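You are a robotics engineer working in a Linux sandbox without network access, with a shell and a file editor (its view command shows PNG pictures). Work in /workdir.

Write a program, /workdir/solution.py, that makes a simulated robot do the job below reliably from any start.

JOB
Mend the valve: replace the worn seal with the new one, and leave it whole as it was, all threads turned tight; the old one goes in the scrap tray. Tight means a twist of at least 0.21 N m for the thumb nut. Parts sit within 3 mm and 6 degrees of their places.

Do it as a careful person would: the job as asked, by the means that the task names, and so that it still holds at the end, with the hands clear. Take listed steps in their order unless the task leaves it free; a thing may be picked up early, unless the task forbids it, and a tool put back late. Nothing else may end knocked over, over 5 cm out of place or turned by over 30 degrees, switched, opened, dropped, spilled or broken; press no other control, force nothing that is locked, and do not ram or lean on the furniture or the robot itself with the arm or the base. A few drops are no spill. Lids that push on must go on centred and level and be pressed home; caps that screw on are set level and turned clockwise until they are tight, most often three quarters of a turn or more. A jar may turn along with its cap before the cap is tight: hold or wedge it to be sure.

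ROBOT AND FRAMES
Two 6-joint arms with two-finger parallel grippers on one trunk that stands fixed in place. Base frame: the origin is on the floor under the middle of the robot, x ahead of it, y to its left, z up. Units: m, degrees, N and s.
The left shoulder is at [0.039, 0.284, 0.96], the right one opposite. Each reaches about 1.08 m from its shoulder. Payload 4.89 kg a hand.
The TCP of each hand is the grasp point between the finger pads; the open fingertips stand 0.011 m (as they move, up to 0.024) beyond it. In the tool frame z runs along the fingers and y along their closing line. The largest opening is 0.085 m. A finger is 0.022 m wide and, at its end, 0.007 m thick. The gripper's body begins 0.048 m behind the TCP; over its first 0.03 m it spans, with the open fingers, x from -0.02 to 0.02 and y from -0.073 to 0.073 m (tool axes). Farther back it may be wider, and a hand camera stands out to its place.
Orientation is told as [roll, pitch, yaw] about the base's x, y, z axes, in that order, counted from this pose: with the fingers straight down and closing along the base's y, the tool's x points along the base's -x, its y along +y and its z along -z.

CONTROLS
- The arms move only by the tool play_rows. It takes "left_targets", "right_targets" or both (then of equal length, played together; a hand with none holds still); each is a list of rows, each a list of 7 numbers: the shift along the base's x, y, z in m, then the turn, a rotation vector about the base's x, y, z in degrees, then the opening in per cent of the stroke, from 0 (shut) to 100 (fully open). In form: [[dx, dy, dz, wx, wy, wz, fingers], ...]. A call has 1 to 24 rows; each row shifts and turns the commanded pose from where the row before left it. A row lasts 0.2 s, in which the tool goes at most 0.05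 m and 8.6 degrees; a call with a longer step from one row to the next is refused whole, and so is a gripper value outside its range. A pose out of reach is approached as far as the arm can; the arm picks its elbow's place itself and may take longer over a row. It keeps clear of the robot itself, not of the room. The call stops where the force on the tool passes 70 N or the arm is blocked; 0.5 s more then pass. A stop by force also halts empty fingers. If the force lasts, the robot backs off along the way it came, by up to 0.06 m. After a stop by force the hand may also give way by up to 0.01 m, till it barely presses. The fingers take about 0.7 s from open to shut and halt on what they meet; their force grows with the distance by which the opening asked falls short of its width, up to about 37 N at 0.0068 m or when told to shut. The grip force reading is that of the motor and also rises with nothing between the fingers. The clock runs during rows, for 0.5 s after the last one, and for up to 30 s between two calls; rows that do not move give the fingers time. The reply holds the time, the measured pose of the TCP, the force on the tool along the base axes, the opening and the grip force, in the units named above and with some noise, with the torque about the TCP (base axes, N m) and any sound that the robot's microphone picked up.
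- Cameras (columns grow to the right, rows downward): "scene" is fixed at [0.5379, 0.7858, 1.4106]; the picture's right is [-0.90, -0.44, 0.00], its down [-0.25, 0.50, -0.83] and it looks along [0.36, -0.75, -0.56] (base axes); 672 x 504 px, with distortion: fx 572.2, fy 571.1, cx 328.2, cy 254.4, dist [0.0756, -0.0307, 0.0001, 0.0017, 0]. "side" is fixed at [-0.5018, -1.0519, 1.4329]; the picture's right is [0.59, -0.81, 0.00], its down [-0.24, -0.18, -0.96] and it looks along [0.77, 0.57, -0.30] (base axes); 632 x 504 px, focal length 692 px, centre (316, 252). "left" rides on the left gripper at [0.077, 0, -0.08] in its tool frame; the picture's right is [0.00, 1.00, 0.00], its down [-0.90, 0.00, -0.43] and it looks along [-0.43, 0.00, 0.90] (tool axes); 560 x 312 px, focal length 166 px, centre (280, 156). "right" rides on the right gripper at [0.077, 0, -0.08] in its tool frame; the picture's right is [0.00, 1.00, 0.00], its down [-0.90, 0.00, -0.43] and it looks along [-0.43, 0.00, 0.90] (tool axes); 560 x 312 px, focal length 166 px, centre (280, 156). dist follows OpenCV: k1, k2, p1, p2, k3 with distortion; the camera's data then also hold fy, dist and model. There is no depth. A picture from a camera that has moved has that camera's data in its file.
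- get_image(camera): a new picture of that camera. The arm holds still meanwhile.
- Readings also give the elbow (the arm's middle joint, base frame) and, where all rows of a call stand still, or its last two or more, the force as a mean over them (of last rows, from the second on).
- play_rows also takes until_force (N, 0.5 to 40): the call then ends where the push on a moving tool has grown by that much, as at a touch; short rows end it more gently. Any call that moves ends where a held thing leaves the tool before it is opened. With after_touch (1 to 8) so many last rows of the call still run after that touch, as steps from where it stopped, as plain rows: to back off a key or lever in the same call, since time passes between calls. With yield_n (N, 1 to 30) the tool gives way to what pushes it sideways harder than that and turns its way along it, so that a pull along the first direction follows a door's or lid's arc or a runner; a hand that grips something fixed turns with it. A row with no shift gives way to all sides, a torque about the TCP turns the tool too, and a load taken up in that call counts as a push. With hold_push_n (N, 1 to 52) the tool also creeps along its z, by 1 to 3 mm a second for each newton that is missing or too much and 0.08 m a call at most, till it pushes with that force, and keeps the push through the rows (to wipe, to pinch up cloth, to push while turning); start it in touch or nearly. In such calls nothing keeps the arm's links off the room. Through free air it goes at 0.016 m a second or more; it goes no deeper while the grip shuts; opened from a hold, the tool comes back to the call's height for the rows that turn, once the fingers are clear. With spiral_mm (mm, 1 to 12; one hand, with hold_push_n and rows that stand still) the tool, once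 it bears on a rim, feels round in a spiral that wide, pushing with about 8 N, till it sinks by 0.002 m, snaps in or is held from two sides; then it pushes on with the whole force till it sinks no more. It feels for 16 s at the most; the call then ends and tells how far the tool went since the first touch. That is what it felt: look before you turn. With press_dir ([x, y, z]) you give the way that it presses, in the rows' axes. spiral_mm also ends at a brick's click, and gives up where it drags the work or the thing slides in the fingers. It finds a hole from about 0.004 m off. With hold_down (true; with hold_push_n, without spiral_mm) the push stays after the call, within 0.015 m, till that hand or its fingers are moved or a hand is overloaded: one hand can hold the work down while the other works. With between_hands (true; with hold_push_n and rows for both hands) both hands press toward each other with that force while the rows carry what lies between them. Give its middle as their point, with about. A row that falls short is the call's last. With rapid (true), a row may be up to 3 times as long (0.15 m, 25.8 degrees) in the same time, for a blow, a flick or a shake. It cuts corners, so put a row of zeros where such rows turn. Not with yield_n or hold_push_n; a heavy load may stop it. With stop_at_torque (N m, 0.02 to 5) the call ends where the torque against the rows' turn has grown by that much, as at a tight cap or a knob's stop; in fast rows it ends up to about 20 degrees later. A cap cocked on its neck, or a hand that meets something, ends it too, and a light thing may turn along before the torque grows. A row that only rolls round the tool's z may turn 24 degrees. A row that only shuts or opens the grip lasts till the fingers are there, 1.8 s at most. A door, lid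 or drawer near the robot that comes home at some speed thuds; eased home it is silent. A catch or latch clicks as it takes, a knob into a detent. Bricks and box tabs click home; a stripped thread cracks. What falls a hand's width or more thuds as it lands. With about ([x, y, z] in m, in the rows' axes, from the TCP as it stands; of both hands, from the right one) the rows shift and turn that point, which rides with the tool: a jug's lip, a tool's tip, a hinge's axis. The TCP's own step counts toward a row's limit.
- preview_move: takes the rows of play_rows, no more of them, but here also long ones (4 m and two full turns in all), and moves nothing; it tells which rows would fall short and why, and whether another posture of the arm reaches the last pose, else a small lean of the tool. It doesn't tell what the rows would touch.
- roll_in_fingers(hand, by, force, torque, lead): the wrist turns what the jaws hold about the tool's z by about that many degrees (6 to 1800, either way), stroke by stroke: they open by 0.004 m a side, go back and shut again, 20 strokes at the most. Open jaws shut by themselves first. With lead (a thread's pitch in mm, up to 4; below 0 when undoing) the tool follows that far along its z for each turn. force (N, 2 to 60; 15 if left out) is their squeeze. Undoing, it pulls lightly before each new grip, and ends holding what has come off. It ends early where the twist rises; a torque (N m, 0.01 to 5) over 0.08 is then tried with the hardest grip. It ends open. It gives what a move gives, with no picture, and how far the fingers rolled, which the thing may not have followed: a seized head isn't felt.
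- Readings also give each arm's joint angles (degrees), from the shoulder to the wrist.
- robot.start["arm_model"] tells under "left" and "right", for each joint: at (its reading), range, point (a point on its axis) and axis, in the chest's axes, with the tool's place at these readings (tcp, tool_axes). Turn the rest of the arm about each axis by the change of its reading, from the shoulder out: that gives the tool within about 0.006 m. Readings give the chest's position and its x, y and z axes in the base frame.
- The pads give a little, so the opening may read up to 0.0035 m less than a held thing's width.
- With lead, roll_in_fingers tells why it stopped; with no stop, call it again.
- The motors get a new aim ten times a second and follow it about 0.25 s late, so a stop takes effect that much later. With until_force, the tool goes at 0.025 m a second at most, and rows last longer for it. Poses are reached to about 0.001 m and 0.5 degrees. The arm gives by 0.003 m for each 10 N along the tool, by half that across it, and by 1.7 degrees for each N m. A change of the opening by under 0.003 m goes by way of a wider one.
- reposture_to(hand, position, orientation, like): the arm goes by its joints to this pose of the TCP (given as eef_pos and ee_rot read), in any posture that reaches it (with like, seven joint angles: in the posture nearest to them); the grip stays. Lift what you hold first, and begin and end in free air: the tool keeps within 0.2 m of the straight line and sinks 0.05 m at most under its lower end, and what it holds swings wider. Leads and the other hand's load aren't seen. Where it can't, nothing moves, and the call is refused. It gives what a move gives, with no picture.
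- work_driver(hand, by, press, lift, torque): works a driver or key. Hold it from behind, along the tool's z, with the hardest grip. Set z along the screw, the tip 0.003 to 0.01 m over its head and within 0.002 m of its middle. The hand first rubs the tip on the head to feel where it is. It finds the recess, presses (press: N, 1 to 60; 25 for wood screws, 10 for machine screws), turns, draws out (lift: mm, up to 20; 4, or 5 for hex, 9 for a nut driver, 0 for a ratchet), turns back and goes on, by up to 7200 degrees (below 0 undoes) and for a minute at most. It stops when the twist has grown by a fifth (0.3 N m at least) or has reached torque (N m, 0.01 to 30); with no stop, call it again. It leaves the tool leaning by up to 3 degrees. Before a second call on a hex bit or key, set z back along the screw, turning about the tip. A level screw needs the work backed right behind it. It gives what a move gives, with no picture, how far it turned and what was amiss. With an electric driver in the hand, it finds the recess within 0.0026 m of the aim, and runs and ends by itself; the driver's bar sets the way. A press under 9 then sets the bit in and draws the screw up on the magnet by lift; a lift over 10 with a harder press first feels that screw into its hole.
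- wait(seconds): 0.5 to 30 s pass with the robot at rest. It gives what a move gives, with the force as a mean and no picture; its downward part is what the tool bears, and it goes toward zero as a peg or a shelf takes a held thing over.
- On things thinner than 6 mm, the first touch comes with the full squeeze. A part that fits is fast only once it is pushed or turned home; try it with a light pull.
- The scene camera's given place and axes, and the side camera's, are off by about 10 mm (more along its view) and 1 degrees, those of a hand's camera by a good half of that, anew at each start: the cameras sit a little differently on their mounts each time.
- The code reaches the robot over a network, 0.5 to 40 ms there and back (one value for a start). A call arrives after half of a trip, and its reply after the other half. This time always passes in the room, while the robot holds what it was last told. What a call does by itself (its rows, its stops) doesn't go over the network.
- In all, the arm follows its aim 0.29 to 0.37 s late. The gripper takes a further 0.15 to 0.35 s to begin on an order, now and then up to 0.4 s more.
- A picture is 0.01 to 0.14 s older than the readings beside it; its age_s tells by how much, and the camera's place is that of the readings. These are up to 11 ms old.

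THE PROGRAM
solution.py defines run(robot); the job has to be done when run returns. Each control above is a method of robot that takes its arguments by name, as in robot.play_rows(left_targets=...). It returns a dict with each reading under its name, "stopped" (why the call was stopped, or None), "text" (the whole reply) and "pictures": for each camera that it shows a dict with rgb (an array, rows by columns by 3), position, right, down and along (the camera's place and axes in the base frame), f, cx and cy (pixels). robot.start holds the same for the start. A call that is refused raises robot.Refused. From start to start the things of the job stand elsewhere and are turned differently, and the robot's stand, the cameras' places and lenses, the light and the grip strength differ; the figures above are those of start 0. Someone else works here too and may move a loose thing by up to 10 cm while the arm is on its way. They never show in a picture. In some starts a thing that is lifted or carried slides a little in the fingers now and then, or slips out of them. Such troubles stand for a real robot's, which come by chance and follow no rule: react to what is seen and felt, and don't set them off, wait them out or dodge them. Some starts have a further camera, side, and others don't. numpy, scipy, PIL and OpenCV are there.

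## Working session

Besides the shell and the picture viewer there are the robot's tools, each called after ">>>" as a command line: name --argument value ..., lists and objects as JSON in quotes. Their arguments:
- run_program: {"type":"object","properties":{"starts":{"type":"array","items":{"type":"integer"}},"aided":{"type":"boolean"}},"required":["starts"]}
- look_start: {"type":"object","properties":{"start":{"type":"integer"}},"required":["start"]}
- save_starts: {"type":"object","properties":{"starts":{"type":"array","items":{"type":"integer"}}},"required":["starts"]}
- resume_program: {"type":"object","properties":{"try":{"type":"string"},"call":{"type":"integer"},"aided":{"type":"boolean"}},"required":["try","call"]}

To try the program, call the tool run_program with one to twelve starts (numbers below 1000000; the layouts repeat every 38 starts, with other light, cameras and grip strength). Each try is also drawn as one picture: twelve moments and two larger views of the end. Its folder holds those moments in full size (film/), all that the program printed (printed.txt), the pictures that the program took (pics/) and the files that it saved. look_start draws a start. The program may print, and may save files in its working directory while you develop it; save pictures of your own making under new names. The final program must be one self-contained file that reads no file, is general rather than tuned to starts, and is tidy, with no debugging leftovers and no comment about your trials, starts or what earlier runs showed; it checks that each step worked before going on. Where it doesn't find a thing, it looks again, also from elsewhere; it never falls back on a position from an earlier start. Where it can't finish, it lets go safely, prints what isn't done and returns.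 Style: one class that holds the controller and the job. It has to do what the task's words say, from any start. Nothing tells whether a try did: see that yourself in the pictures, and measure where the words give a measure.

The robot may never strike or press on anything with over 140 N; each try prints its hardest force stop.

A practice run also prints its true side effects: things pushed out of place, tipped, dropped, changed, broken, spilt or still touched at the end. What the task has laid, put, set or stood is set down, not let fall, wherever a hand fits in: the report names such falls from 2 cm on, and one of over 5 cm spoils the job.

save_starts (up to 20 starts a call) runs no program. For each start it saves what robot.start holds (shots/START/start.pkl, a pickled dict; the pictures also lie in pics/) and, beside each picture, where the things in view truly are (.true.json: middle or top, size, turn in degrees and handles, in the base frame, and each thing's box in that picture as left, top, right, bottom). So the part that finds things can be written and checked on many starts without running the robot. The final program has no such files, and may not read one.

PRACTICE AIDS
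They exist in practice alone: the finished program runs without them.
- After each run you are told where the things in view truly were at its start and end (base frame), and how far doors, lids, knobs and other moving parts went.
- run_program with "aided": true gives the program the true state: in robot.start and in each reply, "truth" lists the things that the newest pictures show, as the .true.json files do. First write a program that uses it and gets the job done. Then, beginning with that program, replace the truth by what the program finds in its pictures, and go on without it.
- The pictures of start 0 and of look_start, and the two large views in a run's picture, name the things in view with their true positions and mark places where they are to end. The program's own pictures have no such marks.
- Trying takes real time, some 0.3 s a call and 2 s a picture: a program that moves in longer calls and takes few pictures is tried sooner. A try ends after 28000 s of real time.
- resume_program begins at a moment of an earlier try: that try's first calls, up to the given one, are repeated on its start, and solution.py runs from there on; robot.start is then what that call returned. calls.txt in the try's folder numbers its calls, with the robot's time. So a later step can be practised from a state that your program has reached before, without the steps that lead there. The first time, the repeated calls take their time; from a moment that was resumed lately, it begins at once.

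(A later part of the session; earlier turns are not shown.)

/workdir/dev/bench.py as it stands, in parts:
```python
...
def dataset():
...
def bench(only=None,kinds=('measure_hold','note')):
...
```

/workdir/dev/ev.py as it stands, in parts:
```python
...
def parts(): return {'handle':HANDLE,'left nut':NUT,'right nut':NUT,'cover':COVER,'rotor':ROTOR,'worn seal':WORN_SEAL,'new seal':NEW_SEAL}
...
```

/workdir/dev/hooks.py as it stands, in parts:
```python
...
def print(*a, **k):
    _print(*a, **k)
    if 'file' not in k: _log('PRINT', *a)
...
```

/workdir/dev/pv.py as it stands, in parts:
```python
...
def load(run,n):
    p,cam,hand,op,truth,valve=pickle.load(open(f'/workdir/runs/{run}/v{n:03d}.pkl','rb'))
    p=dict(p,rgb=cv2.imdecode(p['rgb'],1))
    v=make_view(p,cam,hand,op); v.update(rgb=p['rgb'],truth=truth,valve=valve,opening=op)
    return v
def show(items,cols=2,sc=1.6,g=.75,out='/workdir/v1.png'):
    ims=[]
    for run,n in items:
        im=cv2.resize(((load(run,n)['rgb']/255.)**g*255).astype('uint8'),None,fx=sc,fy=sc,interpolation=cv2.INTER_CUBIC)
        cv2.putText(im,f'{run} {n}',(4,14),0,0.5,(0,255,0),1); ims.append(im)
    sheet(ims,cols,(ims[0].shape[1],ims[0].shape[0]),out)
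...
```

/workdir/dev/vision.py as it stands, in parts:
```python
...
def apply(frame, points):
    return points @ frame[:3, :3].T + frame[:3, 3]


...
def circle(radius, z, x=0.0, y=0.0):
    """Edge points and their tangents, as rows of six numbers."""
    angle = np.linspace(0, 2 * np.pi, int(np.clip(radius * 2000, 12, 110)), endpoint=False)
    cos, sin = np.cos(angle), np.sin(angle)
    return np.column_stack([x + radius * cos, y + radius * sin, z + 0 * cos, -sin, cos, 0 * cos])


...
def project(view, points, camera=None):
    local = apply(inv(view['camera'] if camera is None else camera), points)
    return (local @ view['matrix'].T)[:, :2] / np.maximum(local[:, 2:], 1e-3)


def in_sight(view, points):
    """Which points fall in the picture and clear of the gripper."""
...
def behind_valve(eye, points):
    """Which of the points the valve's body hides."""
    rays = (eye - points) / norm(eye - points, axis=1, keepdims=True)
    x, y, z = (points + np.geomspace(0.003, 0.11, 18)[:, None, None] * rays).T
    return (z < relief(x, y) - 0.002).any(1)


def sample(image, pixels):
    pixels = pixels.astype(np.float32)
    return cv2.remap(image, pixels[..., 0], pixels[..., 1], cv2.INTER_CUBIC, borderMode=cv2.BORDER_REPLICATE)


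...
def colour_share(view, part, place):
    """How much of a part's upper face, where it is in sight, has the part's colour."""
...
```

```bash
cd /workdir && for s in 1 8; do echo == $s; grep -E "note|PRINT|OTHER|DROP|RESULT" runs/023_start$s/log.txt | awk '/DROP/{f=1} f' | cut -c1-190 | head -64; done
```

```text
== 1
   92.5  DROP handle tip [ 10.1 281.4 -21.7 -49.6  -8.5  17.2]
  113.4     note handle   [  6.2 280.5 -97.7  -2.3  -9.8  39.4] truth centre [-17.3 260.2 -86.9] yaw -49 tilt 90 FREE
  121.3    note handle   [  5.  280.1 -96.7  -2.4  -9.6  39.3] truth centre [-17.3 260.2 -86.9] yaw -49 tilt 90 FREE
  134.1  PRINT Trouble: the handle lies on its side.
  165.0     note handle   [ 11.3 270.  -85.3 -84.2 -35.3  28.9] truth centre [-18.3 262.2 -86.9] yaw -50 tilt 90 snap
  165.0    plan handle  OTHER grasp [-27.2 258.5 -66.4   1.5  -4.1  41.2] end [ 60.  260.  -93.  -27.2  15.7 -58.6] hand [ 33.5 285.1 -67.7  54.2 -31.3 -54.2]
  172.9    note handle   [ 10.9 269.3 -85.3 -84.5 -34.4  28. ] truth centre [-18.3 262.2 -86.9] yaw -50 tilt 90 snap
  215.8     note handle   [ 56.9 264.2 -98.5  -2.9  -5.8 -52.7] truth yaw -54 tilt 6 err [-0.3 -0.   0.3] snap
  219.3    note handle   [ 57.5 264.9 -98.5  -2.9  -5.8 -53.3] truth yaw -54 tilt 6 err [0.3 0.6 0.3] snap
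  261.2   note handle   [ 1.6 -0.1 33.3  0.  -2.   1. ] truth yaw 1 tilt 2 err [-0.2  0.2 -0.8] snap
  261.2  RESULT handle tip True
  262.2   note handle   [ 1.7 -0.2 33.3  0.  -2.   0.9] truth yaw 1 tilt 2 err [-0.2  0.1 -0.8] snap
  273.9  DROP handle near [  3.5 148.4  69.6  -0.1  -2.1   0.1]
  303.1     note handle   [ 13.5 137.6 -98.5  -0.7  -6.3 -12.5] truth yaw -13 tilt 6 err [-0.2 -0.   0.3] snap
  303.1    plan handle  OTHER grasp [-30.  147.2 -62.8  -2.3 -21.2 -12.4] end [ 60.  260.  -98.5   0.   -6.3   0. ] hand [ 15.4 260.  -62.8   0.  -21.3   0. ]
  312.2    note handle   [ 13.3 138.  -98.5  -0.7  -6.3 -13.1] truth yaw -13 tilt 6 err [-0.5  0.4  0.3] snap
  325.6  PRINT Trouble: the left hand was stopped (stopped in row 4 (left hand): the held thing left the tool; the commanded pose is now the measured one).
  346.1     note handle   [  3.3 236.  -98.5   0.1  -6.3   1.1] truth centre [-27.2 232.2 -86.9] yaw -88 tilt 90 snap
  352.8    note handle   [  2.6 235.3 -98.5   0.   -6.3   0.6] truth centre [-27.2 232.2 -86.9] yaw -88 tilt 90 snap
  362.8  PRINT Trouble: the handle lies on its side.
  383.9     note handle   [  1.  222.2 -85.3 -89.9  -4.1  -2.7] truth centre [-27.2 235.2 -86.9] yaw -89 tilt 90 snap
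  383.9    plan handle  OTHER grasp [-35.8 238.4 -66.4   0.   -4.3   0.9] end [ 60.  260.  -93.  -27.2  15.7 -58.6] hand [ 33.5 285.1 -67.7  54.2 -31.3 -54.2]
  390.7    note handle   [  1.3 221.8 -85.3 -89.9  -3.8  -3. ] truth centre [-27.2 235.2 -86.9] yaw -89 tilt 90 snap
  443.0     note handle   [ 65.6 265.9 -99.6   3.8  -9.  -49.4] truth yaw -49 tilt 6 err [ 1.3  2.1 -0.8] FREE
  446.6    note handle   [ 65.5 266.1 -98.3   3.7  -8.9 -49. ] truth yaw -49 tilt 6 err [1.2 2.2 0.5] FREE
  475.8   note handle   [ 0.5  0.2 33.3  0.  -2.   0.7] truth yaw 0 tilt 2 err [-0.3  1.  -0.8] snap
  475.8  RESULT handle near True
  477.7   note handle   [ 0.5 -0.2 33.3  0.  -2.   0.5] truth yaw 0 tilt 2 err [-0.3  0.6 -0.8] snap
  492.2  DROP handle tip [ 17.4 314.  -27.4  53.6 -23.3 -43.1]
  513.2     note handle   [ 44.8 332.3 -96.3   5.7 -12.2 -40.7] truth yaw -40 tilt 12 err [ 0.7  1.7 -2.6] FREE
  516.9    note handle   [ 44.3 332.9 -95.    6.1 -12.  -40.5] truth yaw -40 tilt 12 err [ 0.2  2.3 -1.3] FREE
  545.5   note handle   [ 0.7  0.4 33.3  0.  -2.   0.2] truth yaw 0 tilt 2 err [-0.1  0.2 -0.8] snap
  545.5  RESULT handle tip True
  547.3   note handle   [ 0.8  0.1 33.3 -0.  -2.  -0.2] truth yaw 0 tilt 2 err [ 0.  -0.1 -0.8] snap
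  556.9  DROP handle near [ 5.2 35.1 70.   0.1 -2.   0.1]
  695.0  PRINT Trouble: the handle is not to be seen.
  736.9     note handle   [  5.   36.   12.3   1.3 -11.3  -1.9] truth yaw -2 tilt 9 err [-0.2  0.8  0.6] FREE
  736.9    plan handle  OTHER grasp [-36.8  36.5  43.1   1.3 -11.3  -1.9] end [  60.  -280.   -98.5    0.    -6.3    0. ] hand [  21.  -280.   -64.2    0.    -6.3    0. ]
  745.4    note handle   [  4.9  35.5  12.3   1.2 -11.2  -2.7] truth yaw -2 tilt 9 err [-0.2  0.3  0.5] FREE
  767.8   note handle   [  59.7 -280.1  -98.5    0.    -6.3    0.1] truth yaw -0 tilt 6 err [-0.7 -0.3  0.3] snap
  770.0    note handle   [  59.9 -279.7  -98.5   -0.    -6.3   -0. ] truth yaw -0 tilt 6 err [-0.6  0.   0.3] snap
  801.8   note handle   [ 1.3 -0.4 33.3  0.  -2.   0.2] truth yaw -0 tilt 2 err [-0.6  0.3 -0.8] snap
  801.8  RESULT handle near True
  802.8   note handle   [ 1.4 -0.8 33.3 -0.  -2.  -0.1] truth yaw -0 tilt 2 err [-0.5 -0.  -0.8] snap
  816.5  DROP handle near [  -0.2 -150.2   69.8    0.1   -2.     0.1]
  834.3     note handle   [   4.4 -156.7  -98.5   -0.3   -6.3   -6.2] truth yaw -6 tilt 6 err [0.  0.1 0.3] snap
  844.6    note handle   [   5.1 -157.1  -98.5   -0.3   -6.3   -6.3] truth yaw -6 tilt 6 err [ 0.7 -0.3  0.3] snap
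  882.4   note handle   [ 2.9  0.4 33.3  0.  -2.   0.2] truth yaw -0 tilt 2 err [ 1.   0.2 -0.8] snap
  882.4  RESULT handle near True
  885.1   note handle   [ 1.6  0.8 33.3  0.  -2.   0.5] truth yaw -0 tilt 2 err [-0.3  0.5 -0.8] snap
  898.6  DROP handle tip [  -7.5 -316.1  -36.4  -46.7   10.2  -24. ]
  925.9     note handle   [ -35.1 -368.7  -98.5   -3.    -5.8  -53.9] truth centre [ -51.3 -343.7  -86.9] yaw 33 tilt 90 snap
  929.7    note handle   [ -35.4 -369.1  -98.5   -3.    -5.8  -55. ] truth centre [ -51.3 -343.7  -86.9] yaw 33 tilt 90 snap
  940.8  PRINT Trouble: the handle lies on its side.
  957.3     note handle   [ -26.1 -358.9  -82.6   85.1  -49.4  -36.6] truth centre [ -53.3 -344.7  -86.9] yaw 35 tilt 90 FREE
  957.3    plan handle  OTHER grasp [ -62.7 -339.5  -66.5    2.8   -8.2  -54.7] end [  60.  -280.   -93.    27.2   15.7   58.6] hand [  33.5 -305.1  -67.7  -54.2  -31.3   54.2]
  963.3    note handle   [ -25.7 -359.6  -82.8   85.   -49.4  -36.8] truth centre [ -53.3 -344.7  -86.9] yaw 35 tilt 90 FREE
 1006.6     note handle   [  60.2 -284.   -98.5    2.6   -5.9   47. ] truth yaw 48 tilt 6 err [-0.4 -0.3  0.3] snap
 1014.2    note handle   [  60.4 -284.3  -98.5    2.6   -5.9   48. ] truth yaw 48 tilt 6 err [-0.2 -0.6  0.3] snap
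 1040.5   note handle   [ 0.6  0.6 33.3  0.  -2.   0.3] truth yaw -0 tilt 2 err [-0.3  0.3 -0.8] snap
 1040.5  RESULT handle tip True
 1042.4   note handle   [ 0.6  0.4 33.3  0.  -2.   0. ] truth yaw -0 tilt 2 err [-0.3  0.1 -0.8] snap
 1053.5  DROP handle near [  0.9 -66.7  68.8  -0.1  -1.9  -0. ]
 1199.2  PRINT Trouble: the handle is not to be seen.
== 8
   93.7  DROP handle tip [  7.3 281.3 -32.  -49.1  -7.6  16. ]
  114.8     note handle   [ 10.2 275.6 -98.5   1.7  -6.1  30.6] truth yaw 30 tilt 6 err [-0.7  0.4 -0. ] snap
  122.4    note handle   [ 10.6 275.2 -98.5   1.7  -6.1  31.4] truth yaw 30 tilt 6 err [-0.3 -0.1 -0. ] snap
  149.1   note handle   [ 1.6  0.1 33.3 -0.  -2.  -0.2] truth yaw -0 tilt 2 err [-0.3 -0.3 -1.1] snap
  149.1  RESULT handle tip True
  151.0   note handle   [ 1.3  0.6 33.3  0.  -2.   0.4] truth yaw -0 tilt 2 err [-0.6  0.2 -1.1] snap
  162.1  DROP handle near [ -6.1 139.7  68.8   0.3  -2.3   0.4]
  197.8     note handle   [  9.3 149.7 -98.5   0.4  -6.3   7.4] truth centre [-20.9 148.4 -86.6] yaw 96 tilt 90 snap
  197.8    plan handle  OTHER grasp [-35.  144.  -62.8   1.4 -21.3   7.3] end [ 60.  280.  -98.5   0.   -6.3   0. ] hand [ 15.4 280.  -62.8   0.  -21.3   0. ]
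  208.1    note handle   [  9.7 151.2 -98.5   0.4  -6.3   8. ] truth centre [-20.9 148.4 -86.6] yaw 96 tilt 90 snap
  230.0   note handle   [ 59.9 283.4 -98.5   0.2  -6.3   3.1] truth centre [ 28.2 283.4 -86.6] yaw 91 tilt 90 snap
  235.3    note handle   [ 57.8 281.4 -98.5   0.1  -6.3   1.6] truth centre [ 28.2 283.4 -86.6] yaw 91 tilt 90 snap
  245.4  PRINT Trouble: the handle lies on its side.
  260.3     note handle   [ 54.2 294.3 -85.3  90.   -1.3   5.5] truth centre [ 27.2 280.4 -86.6] yaw 92 tilt 90 snap
  260.3    plan handle  OTHER grasp [ 18.5 276.  -66.4   0.1  -4.3   2.6] end [ 60. 280. -93.  30.   0.   0.] hand [ 25.  290.4 -67.7 -60.    0.    0. ]
  267.1    note handle   [ 55.  294.4 -85.3  90.   -1.9   4.9] truth centre [ 27.2 280.4 -86.6] yaw 92 tilt 90 snap
  307.1     note handle   [ 56.1 270.5 -97.4  -5.   -9.2  -6.4] truth centre [ 25.2 277.4 -86.6] yaw 82 tilt 90 FREE
  313.8    note handle   [ 55.3 269.1 -96.2  -5.2  -9.   -7.3] truth centre [ 25.2 277.4 -86.6] yaw 82 tilt 90 FREE
  324.7  PRINT Trouble: the handle lies on its side.
  339.1     note handle   [ 54.2 284.1 -85.3  89.5  -9.4  -2.7] truth centre [ 25.2 274.4 -86.6] yaw 83 tilt 90 snap
  339.1    plan handle  OTHER grasp [ 15.8 272.4 -66.4  -0.3  -4.3  -7.7] end [ 60. 280. -93.  30.   0.   0.] hand [ 25.  290.4 -67.7 -60.    0.    0. ]
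  346.1    note handle   [ 54.5 284.  -85.3  89.5  -9.4  -2.7] truth centre [ 25.2 274.4 -86.6] yaw 83 tilt 90 snap
  386.7     note handle   [ 56.  277.6 -98.5  -0.4  -6.3  -6.6] truth yaw -6 tilt 6 err [-0.7 -0.7 -0. ] snap
  393.1    note handle   [ 55.8 277.4 -98.5  -0.3  -6.3  -5.9] truth yaw -6 tilt 6 err [-0.9 -0.9 -0. ] snap
  418.3   note handle   [ 0.2 -0.7 33.3 -0.  -2.  -0.4] truth yaw -0 tilt 2 err [-0.7 -0.1 -1.1] snap
  418.3  RESULT handle near True
  420.2   note handle   [-0.2 -0.9 33.3 -0.  -2.  -0.4] truth yaw -0 tilt 2 err [-1.1 -0.3 -1.1] snap
  433.4  DROP handle tip [ -0.4 320.6 -15.3  45.4   0.1   0.9]
  452.7     note handle   [ -45.2  373.9  -74.1 -105.6 -144.3   -1.4] truth centre [-36.8 348.4 -86.6] yaw -72 tilt 178 snap
  452.7    plan handle  OTHER grasp [-20.1 294.9 -74.3  43.3 -31.7 100.9] end [ 60.  280.  -79.   54.3  54.3 -77.6] hand [ 60.  310.2  -1.9 -50.5  50.5  79.3]
  471.7    note handle   [ -44.8  373.8  -74.1 -104.8 -144.8   -1.4] truth centre [-36.8 348.4 -86.6] yaw -72 tilt 178 snap
  532.3     note handle   [ 72.7 309.3 -97.3  12.7 -24.9 -88.8] truth yaw -91 tilt 6 err [9.  0.6 1.3] FREE
  532.3    plan handle  OTHER grasp [ 58.4 349.  -67.1  12.7 -24.9 -88.8] end [ 60.  280.  -98.5   0.   -6.3   0. ] hand [ 21.  280.  -64.2   0.   -6.3   0. ]
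  540.3    note handle   [ 72.6 307.8 -97.8  12.6 -25.  -89.1] truth yaw -91 tilt 6 err [ 9.  -0.9  0.7] FREE
  560.5   note handle   [ 59.5 279.7 -98.5   0.   -6.3   0.9] truth yaw -0 tilt 6 err [-0.4  0.4 -0. ] snap
  562.9    note handle   [ 59.6 279.5 -98.5   0.1  -6.3   1. ] truth yaw -0 tilt 6 err [-0.3  0.1 -0. ] snap
  592.0   note handle   [ 1.   0.1 33.3  0.  -2.   0.2] truth yaw -0 tilt 2 err [ 0.1 -0.3 -1.1] snap
  592.0  RESULT handle tip True
  593.1   note handle   [ 0.9  0.1 33.3 -0.  -2.  -0. ] truth yaw -0 tilt 2 err [ 0.  -0.3 -1.1] snap
  604.5  DROP handle near [-2.  45.  68.6  0.1 -2.1  0.2]
  619.0     note handle   [ -2.   35.7  12.8  -6.9 -16.1 -26.1] truth centre [-30.   50.4  18.4] yaw -26 tilt 16 FREE
  619.0    plan handle  OTHER grasp [-41.3  57.1  39.1  -6.9 -16.1 -26.1] end [ 60.  280.  -98.5   0.   -6.3   0. ] hand [ 21.  280.  -64.2   0.   -6.3   0. ]
  627.2    note handle   [ -1.3  35.4  11.8  -6.6 -16.2 -25.6] truth centre [-30.   50.4  18.4] yaw -26 tilt 16 FREE
  648.7   note handle   [ 58.5 278.9 -98.5   0.   -6.3   0.5] truth yaw -0 tilt 6 err [ 0.6 -0.4 -0. ] snap
  651.0    note handle   [ 58.  278.7 -98.5   0.1  -6.3   0.9] truth yaw -0 tilt 6 err [ 0.1 -0.7 -0. ] snap
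  677.2   note handle   [ 0.4  0.2 33.3 -0.  -2.  -0. ] truth yaw -0 tilt 2 err [-0.5 -0.2 -1.1] snap
  677.2  RESULT handle near True
  678.2   note handle   [ 0.3  0.5 33.3  0.  -2.   0.1] truth yaw -0 tilt 2 err [-0.6  0.1 -1.1] snap
  691.5  DROP handle near [ -1.8 100.9  69.2  -0.   -1.8  -0.1]
  709.4     note handle   [-56.8 270.3 -98.5  -3.6  -5.6 -66.1] truth yaw -67 tilt 6 err [-0.6  0.2 -0. ] snap
  716.0    note handle   [-57.  270.2 -98.5  -3.7  -5.6 -66.4] truth yaw -67 tilt 6 err [-0.8  0.1 -0. ] snap
  743.5   note handle   [ 0.3  0.  33.3 -0.  -2.  -0.3] truth yaw -0 tilt 2 err [-0.7 -0.4 -1.1] snap
  743.5  RESULT handle near True
  744.5   note handle   [ 0.7  0.2 33.3 -0.  -2.  -0.1] truth yaw -0 tilt 2 err [-0.2 -0.2 -1.1] snap
  761.9  DROP handle tip [-16.2 266.4  50.3  48.1  16.5  37. ]
  889.5  PRINT Trouble: the handle is not to be seen.
 1005.8  PRINT Trouble: the handle is not to be seen.
 1142.6  PRINT Trouble: the handle is not to be seen.
 1237.0  PRINT Trouble: the handle is not to be seen.
 1361.6  PRINT Trouble: the handle is not to be seen.
 1465.4  PRINT Trouble: the handle is not to be seen.
 1465.4  RESULT handle tip False
 1465.4  PRINT time 1465.4 pictures 214
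```

```bash
cd /workdir && cat dev/pv.py | head -30; awk '$1>845 && $1<885' runs/023_start0/log.txt | grep -E "LOOK|recognise" | cut -c1-150; awk '$1>400 && $1<425' runs/023_start3/log.txt | grep -E "LOOK|recognise" | cut -c1-150
```

```text
import sys,pickle
sys.path.insert(0,'/workdir/dev')
exec(open('/workdir/dev/vt.py').read())
def load(run,n):
    p,cam,hand,op,truth,valve=pickle.load(open(f'/workdir/runs/{run}/v{n:03d}.pkl','rb'))
    p=dict(p,rgb=cv2.imdecode(p['rgb'],1))
    v=make_view(p,cam,hand,op); v.update(rgb=p['rgb'],truth=truth,valve=valve,opening=op)
    return v
def show(items,cols=2,sc=1.6,g=.75,out='/workdir/v1.png'):
    ims=[]
    for run,n in items:
        im=cv2.resize(((load(run,n)['rgb']/255.)**g*255).astype('uint8'),None,fx=sc,fy=sc,interpolation=cv2.INTER_CUBIC)
        cv2.putText(im,f'{run} {n}',(4,14),0,0.5,(0,255,0),1); ims.append(im)
    sheet(ims,cols,(ims[0].shape[1],ims[0].shape[0]),out)
if __name__=='__main__':
    run=sys.argv[1]; show([(run,int(n)) for n in sys.argv[2:]])
  849.6   LOOK 56
  849.6   recognise grey [  0.4  -0.1 -23.8  -0.3  -0.   -5.2] {0: (0.81, 1.0)} n1 0.0s
  867.6    LOOK 57
  867.6    recognise grey [ -5.8  -7.9 -31.   -1.3  -3.9  29. ] {0: (0.67, 0.86)} n240 5.4s
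  876.7     LOOK 58
  881.0     LOOK 59
  881.0     recognise grey [ -1.3  -0.4 -39.2  -0.3  -0.6 -45.1] {0: (0.68, 0.85), 1: (0.62, 0.83)} n191 6.5s
  410.7    LOOK 31
  410.7    recognise grey [ -2.7  -1.6 -13.6   0.1   0.1  46.1] {0: (0.83, 0.96)} n234 4.4s
  418.7     LOOK 32
  421.3     LOOK 33
  421.3     recognise grey [ -0.7  -0.5 -17.5   1.3  -0.9  42. ] {0: (0.64, 0.98), 1: (0.46, -1)} n191 6.2s
```

```bash
cd /workdir && python - <<'EOF'
exec(open('dev/pv.py').read().split("if __name__")[0])
show([('023_start0',56),('023_start0',57),('023_start0',58),('023_start3',32)])
EOF
```

```text
(no output)
```

View /workdir/v1.png

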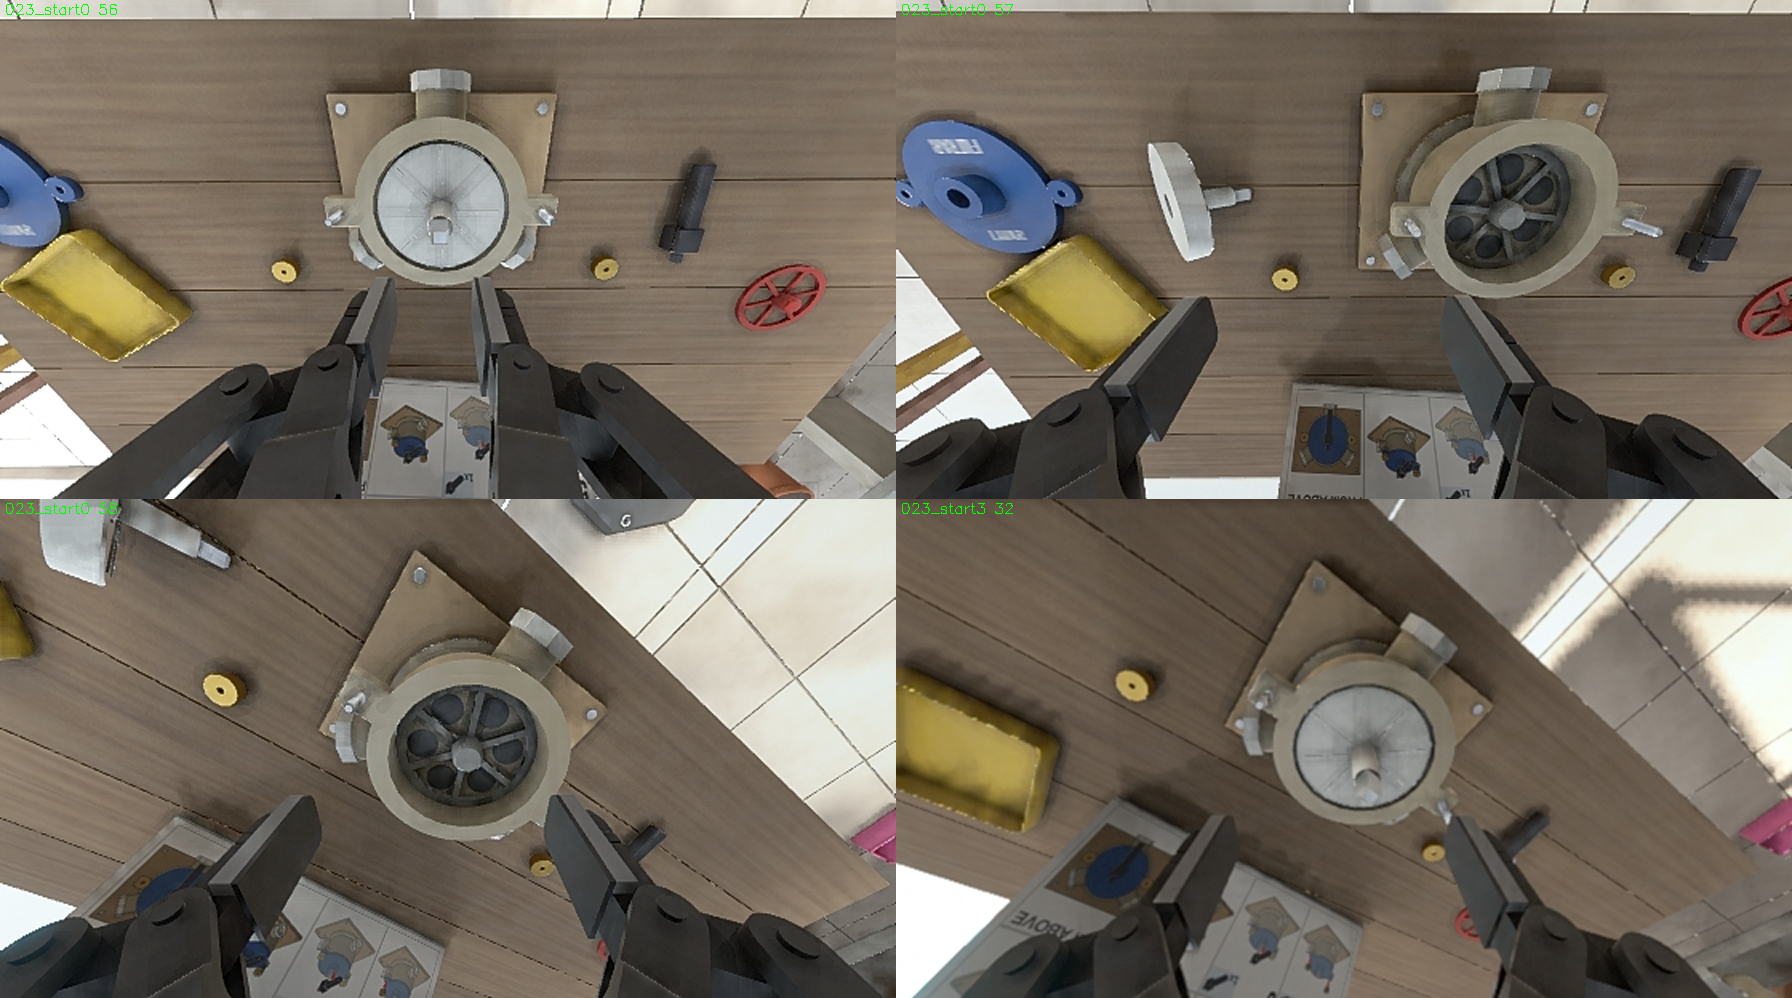

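```bash
cd /workdir && cat dev/ev.py; cat dev/bench.py | head -50; cat dev/t43.py | head -40
```

```text
# events of the v3 logs (runs >= 016), with the true pose in the valve frame
import re
exec(open('/workdir/dev/pv.py').read().split("if __name__")[0])
NAMES = {'handle': 'valve handle', 'left nut': 'thumb nut', 'right nut': 'thumb nut', 'cover': 'valve cover', 'rotor': 'valve rotor', 'worn seal': 'worn seal', 'new seal': 'new seal'}
def parts(): return {'handle':HANDLE,'left nut':NUT,'right nut':NUT,'cover':COVER,'rotor':ROTOR,'worn seal':WORN_SEAL,'new seal':NEW_SEAL}
def T6(s):
    g=np.array(s.split(),float); g[:3]/=1000; return twist(g)
def events(pattern,kind):
    for f in sorted(glob.glob(f'/workdir/runs/{pattern}/log.txt')):
        n=0
        for l in open(f):
            m=re.search(r'LOOK (\d+)',l)
            if m: n=int(m.group(1))
            m=re.search(kind+r' (handle|left nut|right nut|cover|rotor|worn seal|new seal) +(?:held )?\[(.*?)\](.*)',l)
            if m: yield f.split('/')[-2],n,m.group(1),T6(m.group(2)),m.group(3)
def true_pose(v,name,near):
    c=[t for t in v['truth'] or [] if t['name']==NAMES[name]]
    if not c: return None,None
    L=inv(v['valve']); t=min(c,key=lambda t:distance(L@pose(*t['centre']),near))
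    P=pose(*t['centre'][:2],t['foot_top_z'][0],t['yaw']+90)
    if name=='handle': P=pose(*t['centre'],t['yaw']+90,-t['tilt'])@pose(.0285,0,-.013)
    return L@P,t['tilt']
exec(open('/workdir/dev/ev.py').read())
import collections,os
def dataset():
    f='/workdir/bench.pkl'
    if os.path.exists(f): return pickle.load(open(f,'rb'))
    D=[]
    for kind in ('measure_hold','note'):
        for run,n,name,g,rest in [e for pat in ('018_*','022_*') for e in events(pat,kind)]:
            v=load(run,n); est=v['hand']@g if kind=='measure_hold' else g
            P,tilt=true_pose(v,name,est)
            if P is None or tilt>12: continue
            if name=='handle': P=P@pose(-.0008)
            part=parts()[name]
            if part['period']!=360: P=P@pose(yaw=(wrap(yaw_of(P)-yaw_of(est),part['period']) if part['period'] else 0)+yaw_of(est)-yaw_of(P))
            D.append((kind,run,n,name,P,est))
    pickle.dump(D,open(f,'wb')); return D
def bench(only=None,kinds=('measure_hold','note')):
    R=collections.defaultdict(list); rng=np.random.default_rng(0)
    for kind,run,n,name,P,est in dataset():
        if only and not any(o in name for o in only) or kind not in kinds: continue
        v=load(run,n); part=parts()[name]
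        g=pose(*rng.normal(0,.001,2),rng.normal(0,.0005))@P
        if kind=='measure_hold':
            pl,_,s=fit([v],part,g,(0.003, 0.0007, 0.003, 0.7, 4, 4 if part['period'] in (60, 180) else 0.3),frame=v['hand']@pose(z=-.016))
        else: pl,_,s=fit([v],part,g,FIRM,frame=level(g))
        R[(name.replace('left ','').replace('right ',''),kind[:4],'valve' if abs(P[1,3])<.1 else 'table')].append([s,*(pl-P)[:3,3]*1000,wrap(yaw_of(pl)-yaw_of(P))])
    for k,a in sorted(R.items()):
        a=np.array(a); print('%-28s n%3d sup %.2f %.2f mean %s sd %s max %s'%(' '.join(k),len(a),a[:,0].min(),np.median(a[:,0]),a[:,1:].mean(0).round(1),a[:,1:].std(0).round(1),np.abs(a[:,1:]).max(0).round(1)))
if __name__=='__main__': bench()
exec(open('/workdir/dev/ev.py').read())
def landings():
    L=[]
    for f in sorted(glob.glob('/workdir/runs/020_*/log.txt')):
        for l in open(f):
            m=re.search(r'LANDED (.*) from .* at \[(.*)\] yaw (.*) tilt (.*) view (\d+)',l)
            if m:
                c=np.array(m.group(2).split(),float)/1000
                if c[2]>-.2: L.append((f.split('/')[-2],int(m.group(5)),m.group(1),c,float(m.group(4))))
    return L
CZ={'cover':.0145,'rotor':.0375,'worn seal':.01}
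if __name__=='__main__':
  for run,n,name,c,tilt in landings():
    part=parts()[name]; v=load(run,n-1)
    C=[x for x in candidates([v],part,pose(*v['camera'][:2,3]*[0,1]+[.03,0],TABLE),.25,6)]
    C2=sorted([x for f in LEDGES for x in candidates([v],part,pose(z=f),.13,3)],key=lambda x:-x[0])[:6]
    f=lambda C:[(round(float(s),2),int(1000*norm(p[:2,3]-c[:2]))) for s,p in C]
    print(run,n,name,tilt,f(C)[:4],'|',f(C2)[:4])
```

```bash
cd /workdir && cat > dev/t51.py <<'EOF'
exec(open('/workdir/dev/bench.py').read().split("if __name__")[0])
R=collections.defaultdict(list)
def face(v,part,P):
    x, y = np.meshgrid(*[np.linspace(-part['radius'], part['radius'], 50)] * 2)
    inside = part['footprint'](x, y)
    points = apply(P, np.column_stack([x[inside], y[inside], np.full(inside.sum(), part['top'])]))
    points = points[in_sight(v, points) & ~behind_valve(v['camera'][:3, 3], points)]
    return project(v,points)
for kind,run,n,name,P,est in dataset():
    if name not in('rotor','worn seal','handle') : continue
    v=load(run,n); part=parts()[name]
    L=np.log(v['rgb'].astype(np.float32)+12).mean(2)
    g=v['likeness']['grey']
    ref=np.median(L[g<.2]); 
    px=face(v,part,P)
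    if len(px)<20: continue
    s=sample(L,px[None])[0]-ref
    R[(name,kind[:4],'valve' if abs(P[1,3])<.1 else 'table')].append([*np.percentile(s,[10,50,90]),ref,np.median(L)-ref])
np.set_printoptions(precision=2,suppress=True)
for k,a in sorted(R.items()):
    a=np.array(a); print(k,len(a),'min',a.min(0),'med',np.median(a,0),'max',a.max(0))
EOF
python dev/t51.py
```

```text
('handle', 'meas', 'table') 24 min [-0.77 -0.49 -0.31  4.15 -0.07] med [-0.69 -0.35 -0.12  4.33 -0.03] max [-0.61 -0.22  0.09  4.6  -0.  ]
('handle', 'meas', 'valve') 39 min [-0.84 -0.53 -0.32  4.11 -0.03] med [-0.73 -0.42 -0.2   4.34 -0.02] max [-0.61 -0.3  -0.07  4.61  0.01]
('handle', 'note', 'table') 57 min [-0.55 -0.37 -0.3   4.08 -0.07] med [-0.46 -0.18 -0.06  4.32 -0.01] max [-0.21 -0.07  0.04  4.69  0.08]
('handle', 'note', 'valve') 47 min [-0.55 -0.31 -0.18  4.17 -0.01] med [-0.44 -0.16 -0.04  4.38  0.01] max [-0.36 -0.1   0.03  4.62  0.03]
('rotor', 'meas', 'table') 23 min [ 0.26  0.71  0.81  4.1  -0.01] med [0.33 0.76 0.86 4.28 0.02] max [0.42 0.84 0.95 4.54 0.1 ]
('rotor', 'meas', 'valve') 30 min [ 0.03  0.46  0.58  4.2  -0.01] med [0.22 0.57 0.69 4.36 0.  ] max [0.31 0.61 0.74 4.7  0.04]
('rotor', 'note', 'table') 48 min [0.3  0.69 0.76 4.12 0.  ] med [0.44 0.74 0.83 4.35 0.04] max [0.51 0.8  0.91 4.62 0.09]
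('rotor', 'note', 'valve') 63 min [ 0.07  0.45  0.54  4.11 -0.  ] med [0.27 0.55 0.65 4.36 0.02] max [0.36 0.59 0.7  4.68 0.05]
('worn seal', 'meas', 'table') 23 min [-1.1   0.05  0.32  3.77  0.01] med [-0.69  0.15  0.42  4.14  0.08] max [-0.31  0.55  0.84  4.59  0.52]
('worn seal', 'note', 'table') 23 min [-0.46  0.17  0.37  3.94  0.01] med [-0.21  0.29  0.44  4.2   0.07] max [-0.09  0.4   0.56  4.39  0.13]
('worn seal', 'note', 'valve') 23 min [-1.08 -0.69 -0.08  3.93 -0.01] med [-0.85 -0.51  0.25  4.24  0.03] max [-0.59 -0.38  0.38  4.61  0.06]
```

```bash
cd /workdir && cat > dev/t52.py <<'EOF'
exec(open('/workdir/dev/bench.py').read().split("if __name__")[0])
R=collections.defaultdict(list)
for kind,run,n,name,P,est in dataset():
    if name not in('worn seal',) : continue
    v=load(run,n); part=parts()[name]
    L=np.log(v['rgb'].astype(np.float32)+12).mean(2)
    pts=apply(P,circle(.049,.005)[:,:3]); pts=pts[in_sight(v,pts)&~behind_valve(v['camera'][:3,3],pts)]
    px=project(v,pts)
    if len(px)<20: continue
    s=sample(L,px[None])[0]-np.median(L)
    R[(name,kind[:4],'valve' if abs(P[1,3])<.1 else 'table')].append([*np.percentile(s,[10,50,90]),colour_share(v,part,P)])
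np.set_printoptions(precision=2,suppress=True)
for k,a in sorted(R.items()):
    a=np.array(a); print(k,len(a),'min',a.min(0),'med',np.median(a,0),'max',a.max(0))
EOF
python dev/t52.py; for s in 5 6 9; do echo == $s; grep -E "note|PRINT|OTHER|DROP|RESULT" runs/023_start$s/log.txt | awk '/DROP/{f=1} f' | cut -c1-170 | head -50; done
```

```text
('worn seal', 'meas', 'table') 23 min [-0.65  0.1   0.2   0.72] med [0.06 0.25 0.38 0.86] max [0.26 0.45 0.52 0.99]
('worn seal', 'note', 'table') 23 min [-0.14  0.16  0.27  0.66] med [0.1  0.29 0.39 0.83] max [0.29 0.42 0.59 0.9 ]
('worn seal', 'note', 'valve') 23 min [-1.19 -0.99 -0.38  0.73] med [-0.91 -0.66  0.33  0.86] max [-0.58 -0.46  0.51  0.96]
== 5
  390.8  DROP cover near [   3.8 -140.7   69.3   -0.2   -0.2   -0.3]
  408.4     note cover   [  28.3 -181.1 -100.     0.     0.   -47.8] truth yaw -48 tilt 0 err [-0.6  0.6 -0.2] snap
  437.2    note cover   [  28.4 -181.5 -100.     0.     0.   -47.8] truth yaw -48 tilt 0 err [-0.4  0.2 -0.2] snap
  470.2   note cover   [0.4 0.2 0.  0.  0.  0.2] truth yaw -0 tilt 0 err [ 0.4 -0.1 -0.2] snap
  470.2  RESULT cover near True
  472.2   note cover   [0.4 0.  0.  0.  0.  0.1] truth yaw -0 tilt 0 err [ 0.4 -0.3 -0.2] snap
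  486.4  DROP cover near [  3.7 -75.3  70.3   0.1  -0.1   0.2]
  500.0     note cover   [  2.5 -81.8   0.    0.    0.   20.3] truth yaw 20 tilt 0 err [-0.4 -0.1 -0.2] snap
  532.6    note cover   [  2.5 -82.    0.    0.    0.   20.4] truth yaw 20 tilt 0 err [-0.4 -0.3 -0.2] snap
  563.9   note cover   [ 0.4  0.5  0.   0.   0.  -0.1] truth yaw -0 tilt 0 err [ 0.4  0.2 -0.2] snap
  563.9  RESULT cover near True
  565.9    note cover   [ 0.4  0.5  0.   0.   0.  -0.2] truth yaw -0 tilt 0 err [ 0.4  0.2 -0.2] snap
  577.7  PRINT Trouble: the cover has slipped out of the fingers.
  590.7     note cover   [-0.7  1.   0.   0.   0.   0. ] truth yaw -0 tilt 0 err [ 0.3 -0.3 -0.2] snap
  622.2    note cover   [-0.3  1.   0.   0.   0.   0.2] truth yaw -0 tilt 0 err [ 0.7 -0.3 -0.2] snap
  639.4  PRINT Trouble: the right hand was stopped (stopped in row 8 (right hand): the held thing left the tool; the commanded pose is now the measured one).
  654.8     note cover   [   1.3 -284.1 -100.     0.     0.    -0.5] truth yaw -1 tilt 0 err [ 0.6  0.6 -0.2] snap
  689.6    note rotor   [ -1.1   2.  -23.    0.    0.   -4.1] truth yaw -0 tilt 0 err [-0.1 -0.3 -0.2] snap
  715.7   note rotor   [ -40.6 -460.5 -100.     0.     0.     0.2] truth yaw -0 tilt 0 err [-0.2  0.2 -0.2] snap
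  722.3   note worn seal   [  0.1   0.9 -28.    0.    0.   -3.6] truth yaw -3 tilt 0 err [ 1.1 -0.4 -0.2] snap
  735.9  DROP worn seal near [  -6.1 -109.1   39.4   -0.2   -0.1    0.2]
  757.8     note worn seal   [   8.5 -179.3  -80.    11.2  179.7   -0. ] truth centre [   8.9 -179.7  -89.8] yaw 173 tilt 180 snap
  757.8    plan worn seal  OTHER grasp [ -24.2 -140.   -63.3    9.   -44.4   21.7] end [  60.  -520.   -50.2  -74.2  -19.9  -77.6] hand [  92.1 -562.5  -42.    66.8   38.
  782.9    note worn seal   [   7.9 -179.5  -80.    11.4  179.6   -0. ] truth centre [   8.9 -179.7  -89.8] yaw 173 tilt 180 snap
  795.4  PRINT Trouble: the worn seal has slipped out of the fingers.
  817.1     note worn seal   [   7.  -177.9  -80.   -11.2  179.7    0. ] truth centre [   6.9 -178.7  -89.8] yaw 187 tilt 180 snap
  817.1    plan worn seal  OTHER grasp [ -25.7 -217.3  -63.3   -9.   -44.4  -21.7] end [  60.  -520.   -50.2  -64.5  -64.5 -125.9] hand [   7.2 -513.5  -42.    66.8   38.
  840.0    note worn seal   [   7.  -177.8  -80.   -10.   179.7    0. ] truth centre [   6.9 -178.7  -89.8] yaw 187 tilt 180 snap
  887.4     note worn seal   [  39.  -573.  -100.     0.     0.   -14.6] truth yaw 46 tilt 0 err [ 0.4 -0.3 -0.2] snap
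  909.8    note worn seal   [  39.1 -572.7 -100.     0.     0.   -14.3] truth yaw 46 tilt 0 err [ 0.6  0.  -0.2] snap
  933.3   note worn seal   [ 280.3 -331.5  -95.    -0.2   -0.     0.3] truth yaw 60 tilt 0 err [-0.5  0.4  0.7] FREE
  938.1  RESULT worn seal near True
  948.8   note new seal   [ 116.   289.7 -100.     0.     0.    22.1] truth yaw -158 tilt 0 err [ 0.7 -0.2 -0.8] snap
  958.7  DROP FAILED the fingers did not close on the new seal
  974.1      note new seal   [ 201.2  336.6 -100.     0.     0.    23.1] truth yaw -157 tilt 0 err [-0.3 -0.8 -0.8] snap
  995.8    note new seal   [ 201.4  336.9 -100.     0.     0.    23.3] truth yaw -157 tilt 0 err [-0.1 -0.5 -0.8] snap
 1029.0   note new seal   [ -0.7  -0.5 -28.    0.    0.   -0.4] truth yaw 180 tilt 0 err [-0.5 -0.9 -0.8] snap
 1029.0  RESULT new seal near True
 1031.4   note new seal   [ -1.7  -0.2 -28.    0.    0.   -0.2] truth yaw 180 tilt 0 err [-1.5 -0.6 -0.8] snap
 1044.6  DROP new seal near [-5.1 99.  40.6 -0.1 -0.   0. ]
 1193.9     note new seal   [-24.1 111.3 -52.1 -64.1  -4.6  15.2] truth centre [-26.6 120.5 -47.2] yaw 119 tilt 66 FREE
 1219.4    note new seal   [-24.4 110.3 -52.6 -64.2  -4.6  14.8] truth centre [-26.6 120.5 -47.2] yaw 119 tilt 66 FREE
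 1249.7   note new seal   [  0.4  -0.3 -28.    0.    0.   -0.6] truth yaw 120 tilt 0 err [-0.4 -0.7 -0.8] snap
 1249.7  RESULT new seal near True
 1249.7  PRINT time 1249.7 pictures 99
== 6
  509.8  DROP worn seal near [ -5.1 -71.4  42.6   0.    0.1  -0.1]
  532.6     note worn seal   [-103.6 -178.6  -80.    23.9  178.4   -0. ] truth centre [-103.2 -178.2  -90.3] yaw 105 tilt 180 snap
  532.6    plan worn seal  OTHER grasp [-105.5 -229.8  -63.3    5.8  -44.7   14. ] end [  60.  -360.   -50.2  -63.2  -36.5  -52.1] hand [  11.  -380.8  -42.    50.5   50.
  558.0    note worn seal   [-103.8 -178.8  -80.    23.9  178.4   -0. ] truth centre [-103.2 -178.2  -90.3] yaw 105 tilt 180 snap
  604.3     note worn seal   [  64.3 -417.9  -94.7   -3.7    4.     8.4] truth yaw -171 tilt 6 err [-1.1 -1.5  7.6] FREE
  627.6    note worn seal   [  63.6 -418.1  -94.6   -3.6    4.4    8.6] truth yaw -171 tilt 6 err [-1.8 -1.7  7.8] FREE
  649.4   note worn seal   [ 282.3 -329.3  -95.9    0.    -0.     0.4] truth yaw 180 tilt 0 err [-1.3 -0.5  0.4] FREE
  653.9  RESULT worn seal near True
  664.0   note new seal   [  73.6  354.8 -100.     0.     0.    10.3] truth yaw 130 tilt 0 err [ 0.2 -0.4 -0.3] snap
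  679.9  DROP new seal near [ 0.8 68.8 41.6 -0.1  0.1 -0. ]
  695.1     note new seal   [ 2.7 65.  16.1 28.4 -2.2  4. ] truth centre [ 1.8 60.  25.3] yaw 121 tilt 29 FREE
  720.2    note new seal   [ 2.3 64.7 16.7 28.7 -2.2  3.7] truth centre [ 1.8 60.  25.3] yaw 121 tilt 29 FREE
  745.8   note new seal   [ -0.1  -0.  -28.    0.    0.    1.4] truth yaw 121 tilt 0 err [-0.1 -0.1 -0.3] snap
  745.8  RESULT new seal near True
  747.8   note new seal   [  0.2  -0.2 -28.    0.    0.    1.3] truth yaw 121 tilt 0 err [ 0.3 -0.2 -0.3] snap
  762.1  DROP new seal near [ -0.2 121.7  39.5  -0.1  -0.1   0.1]
  776.8     note new seal   [-17.6 207.9 -78.6  33.  170.9   5.8] truth centre [-16.4 208.  -88.7] yaw 38 tilt 173 FREE
  776.8    plan new seal  OTHER grasp [-58.1 241.5 -66.8 -33.6  41.   61.1] end [ 60.  360.  -50.2  41.4  71.7 102.4] hand [ 18.4 392.6 -39.1  14.4 -53.7  27.6]
  804.7    note new seal   [-17.6 208.3 -78.4  32.9 171.3   5.7] truth centre [-16.4 208.  -88.7] yaw 38 tilt 173 FREE
  847.0     note new seal   [  1.9 336.8 -89.1  -6.6   9.6  15.4] truth yaw 75 tilt 12 err [-1.6 -1.3 14.7] FREE
  872.1    note new seal   [  1.7 336.5 -88.5  -6.8   9.8  15.3] truth yaw 75 tilt 12 err [-1.7 -1.5 15.2] FREE
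  917.4   note new seal   [  0.9   0.7 -28.    0.    0.   -3.7] truth yaw 56 tilt 0 err [-0.1 -0.3 -0.3] snap
  917.4  RESULT new seal near True
  917.4  PRINT time 917.4 pictures 64
== 9
  426.4  DROP worn seal near [   1.4 -100.7   41.3    0.4   -0.3   -0.1]
  447.8     note worn seal   [   2.2 -181.1  -80.    -0.   180.     0. ] truth centre [   2.1 -180.7  -89.7] yaw 181 tilt 180 snap
  447.8    plan worn seal  OTHER grasp [  13.8 -231.   -63.3   11.8  -43.9   28.4] end [ -40.  -200.   -50.2  -63.2  -36.5  -52.1] hand [ -89.  -220.8  -42.    50.5   50.
  473.2    note worn seal   [   3.  -180.5  -80.    -1.5  180.     0. ] truth centre [   2.1 -180.7  -89.7] yaw 181 tilt 180 snap
  518.0     note worn seal   [ -46.1 -266.   -85.1  -10.6  -10.9  -28.3] truth centre [ -47.8 -263.7  -75.7] yaw 151 tilt 15 FREE
  541.0    note worn seal   [ -46.5 -265.6  -85.   -10.6  -11.1  -27.8] truth centre [ -47.8 -263.7  -75.7] yaw 151 tilt 15 FREE
  560.0   note worn seal   [ 280.3 -329.7  -95.2    0.3   -0.1    0. ] truth yaw -180 tilt 0 err [-0.  -0.5  0.6] FREE
  565.5  RESULT worn seal near True
  577.6   note new seal   [  99.6  244.2 -100.     0.     0.    -1.5] truth yaw 118 tilt 0 err [-0.  -0.3 -0.2] snap
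  590.6  DROP new seal near [ 1.  89.5 41.  -0.1  0.1 -0.1]
  606.4     note new seal   [   8.3  174.9  -79.   -36.5 -173.8   -6.5] truth centre [  8.7 176.4 -88.8] yaw 36 tilt 175 FREE
  606.4    plan new seal  OTHER grasp [-39.6 156.6 -62.6 -17.6 -38.2 -52. ] end [  0.  420.  -50.2 -19.9 -74.2 -77.6] hand [-32.1 377.5 -42.   33.9  58.7 -53.2]
  629.9    note new seal   [   8.9  174.7  -79.4  -36.4 -173.4   -6.8] truth centre [  8.7 176.4 -88.8] yaw 36 tilt 175 FREE
  669.9     note new seal   [ 34.  375.  -84.3 -16.6  -2.7 -21.9] truth centre [ 34.4 378.4 -74.8] yaw 219 tilt 17 FREE
  690.8    note new seal   [ 33.7 375.6 -83.4 -16.6  -2.5 -22. ] truth centre [ 34.4 378.4 -74.8] yaw 219 tilt 17 FREE
  719.3   note new seal   [  0.3  -0.3 -28.    0.    0.    0. ] truth yaw -120 tilt 0 err [ 0.4  0.3 -0.2] snap
  719.3  RESULT new seal near True
  721.3   note new seal   [  0.2  -0.6 -28.    0.    0.    0.1] truth yaw -120 tilt 0 err [ 0.3  0.1 -0.2] snap
  732.8  DROP new seal near [-0.8 72.2 41.3  0.2 -0.3  0.2]
  746.1     note new seal   [ 3.5 70.5 18.9 30.9 -0.1 -4.9] truth centre [ 3.8 65.4 27.2] yaw 239 tilt 31 FREE
  770.3    note new seal   [ 2.9 70.4 19.9 30.8 -0.1 -4.5] truth centre [ 3.8 65.4 27.2] yaw 239 tilt 31 FREE
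  794.8   note new seal   [ -0.2  -0.2 -28.    0.    0.   -0.7] truth yaw -120 tilt 0 err [-0.1  0.4 -0.2] snap
  794.8  RESULT new seal near True
  794.8  PRINT time 794.8 pictures 63
```

```bash
cd /workdir && for f in runs/022_start*/log.txt runs/018_start*/log.txt; do awk '/> pick rotor/{f=1} f&&/op 1[0-9]\.[0-9]\/[1-9][0-9]/{match($0,/op [0-9.]+\/[0-9]+/); printf "%s ", substr($0,RSTART+3,RLENGTH-3); f=0}' $f; done; echo
```

```text
11.3/40 11.3/40 11.5/44 11.0/44 11.5/39 10.8/39 11.3/36 11.2/37 11.4/36 11.1/37 10.9/34 11.0/34 11.2/34 11.1/40 11.1/40 10.7/41 11.1/40 11.4/41 10.7/34 11.0/34 10.7/34 11.2/42 11.1/42 10.8/42 11.1/45 11.2/45 10.9/44 11.0/45 10.9/45 11.3/44 11.3/42 11.1/41 11.0/36 11.3/36 11.2/44 10.6/44 10.9/41 11.3/41 11.2/42 10.8/42 10.8/39 10.8/39 11.4/33 11.0/33 11.3/40 10.9/41 11.4/47 10.9/47 11.0/44 10.9/43 11.3/34 11.5/35 10.7/40 11.1/39 
```

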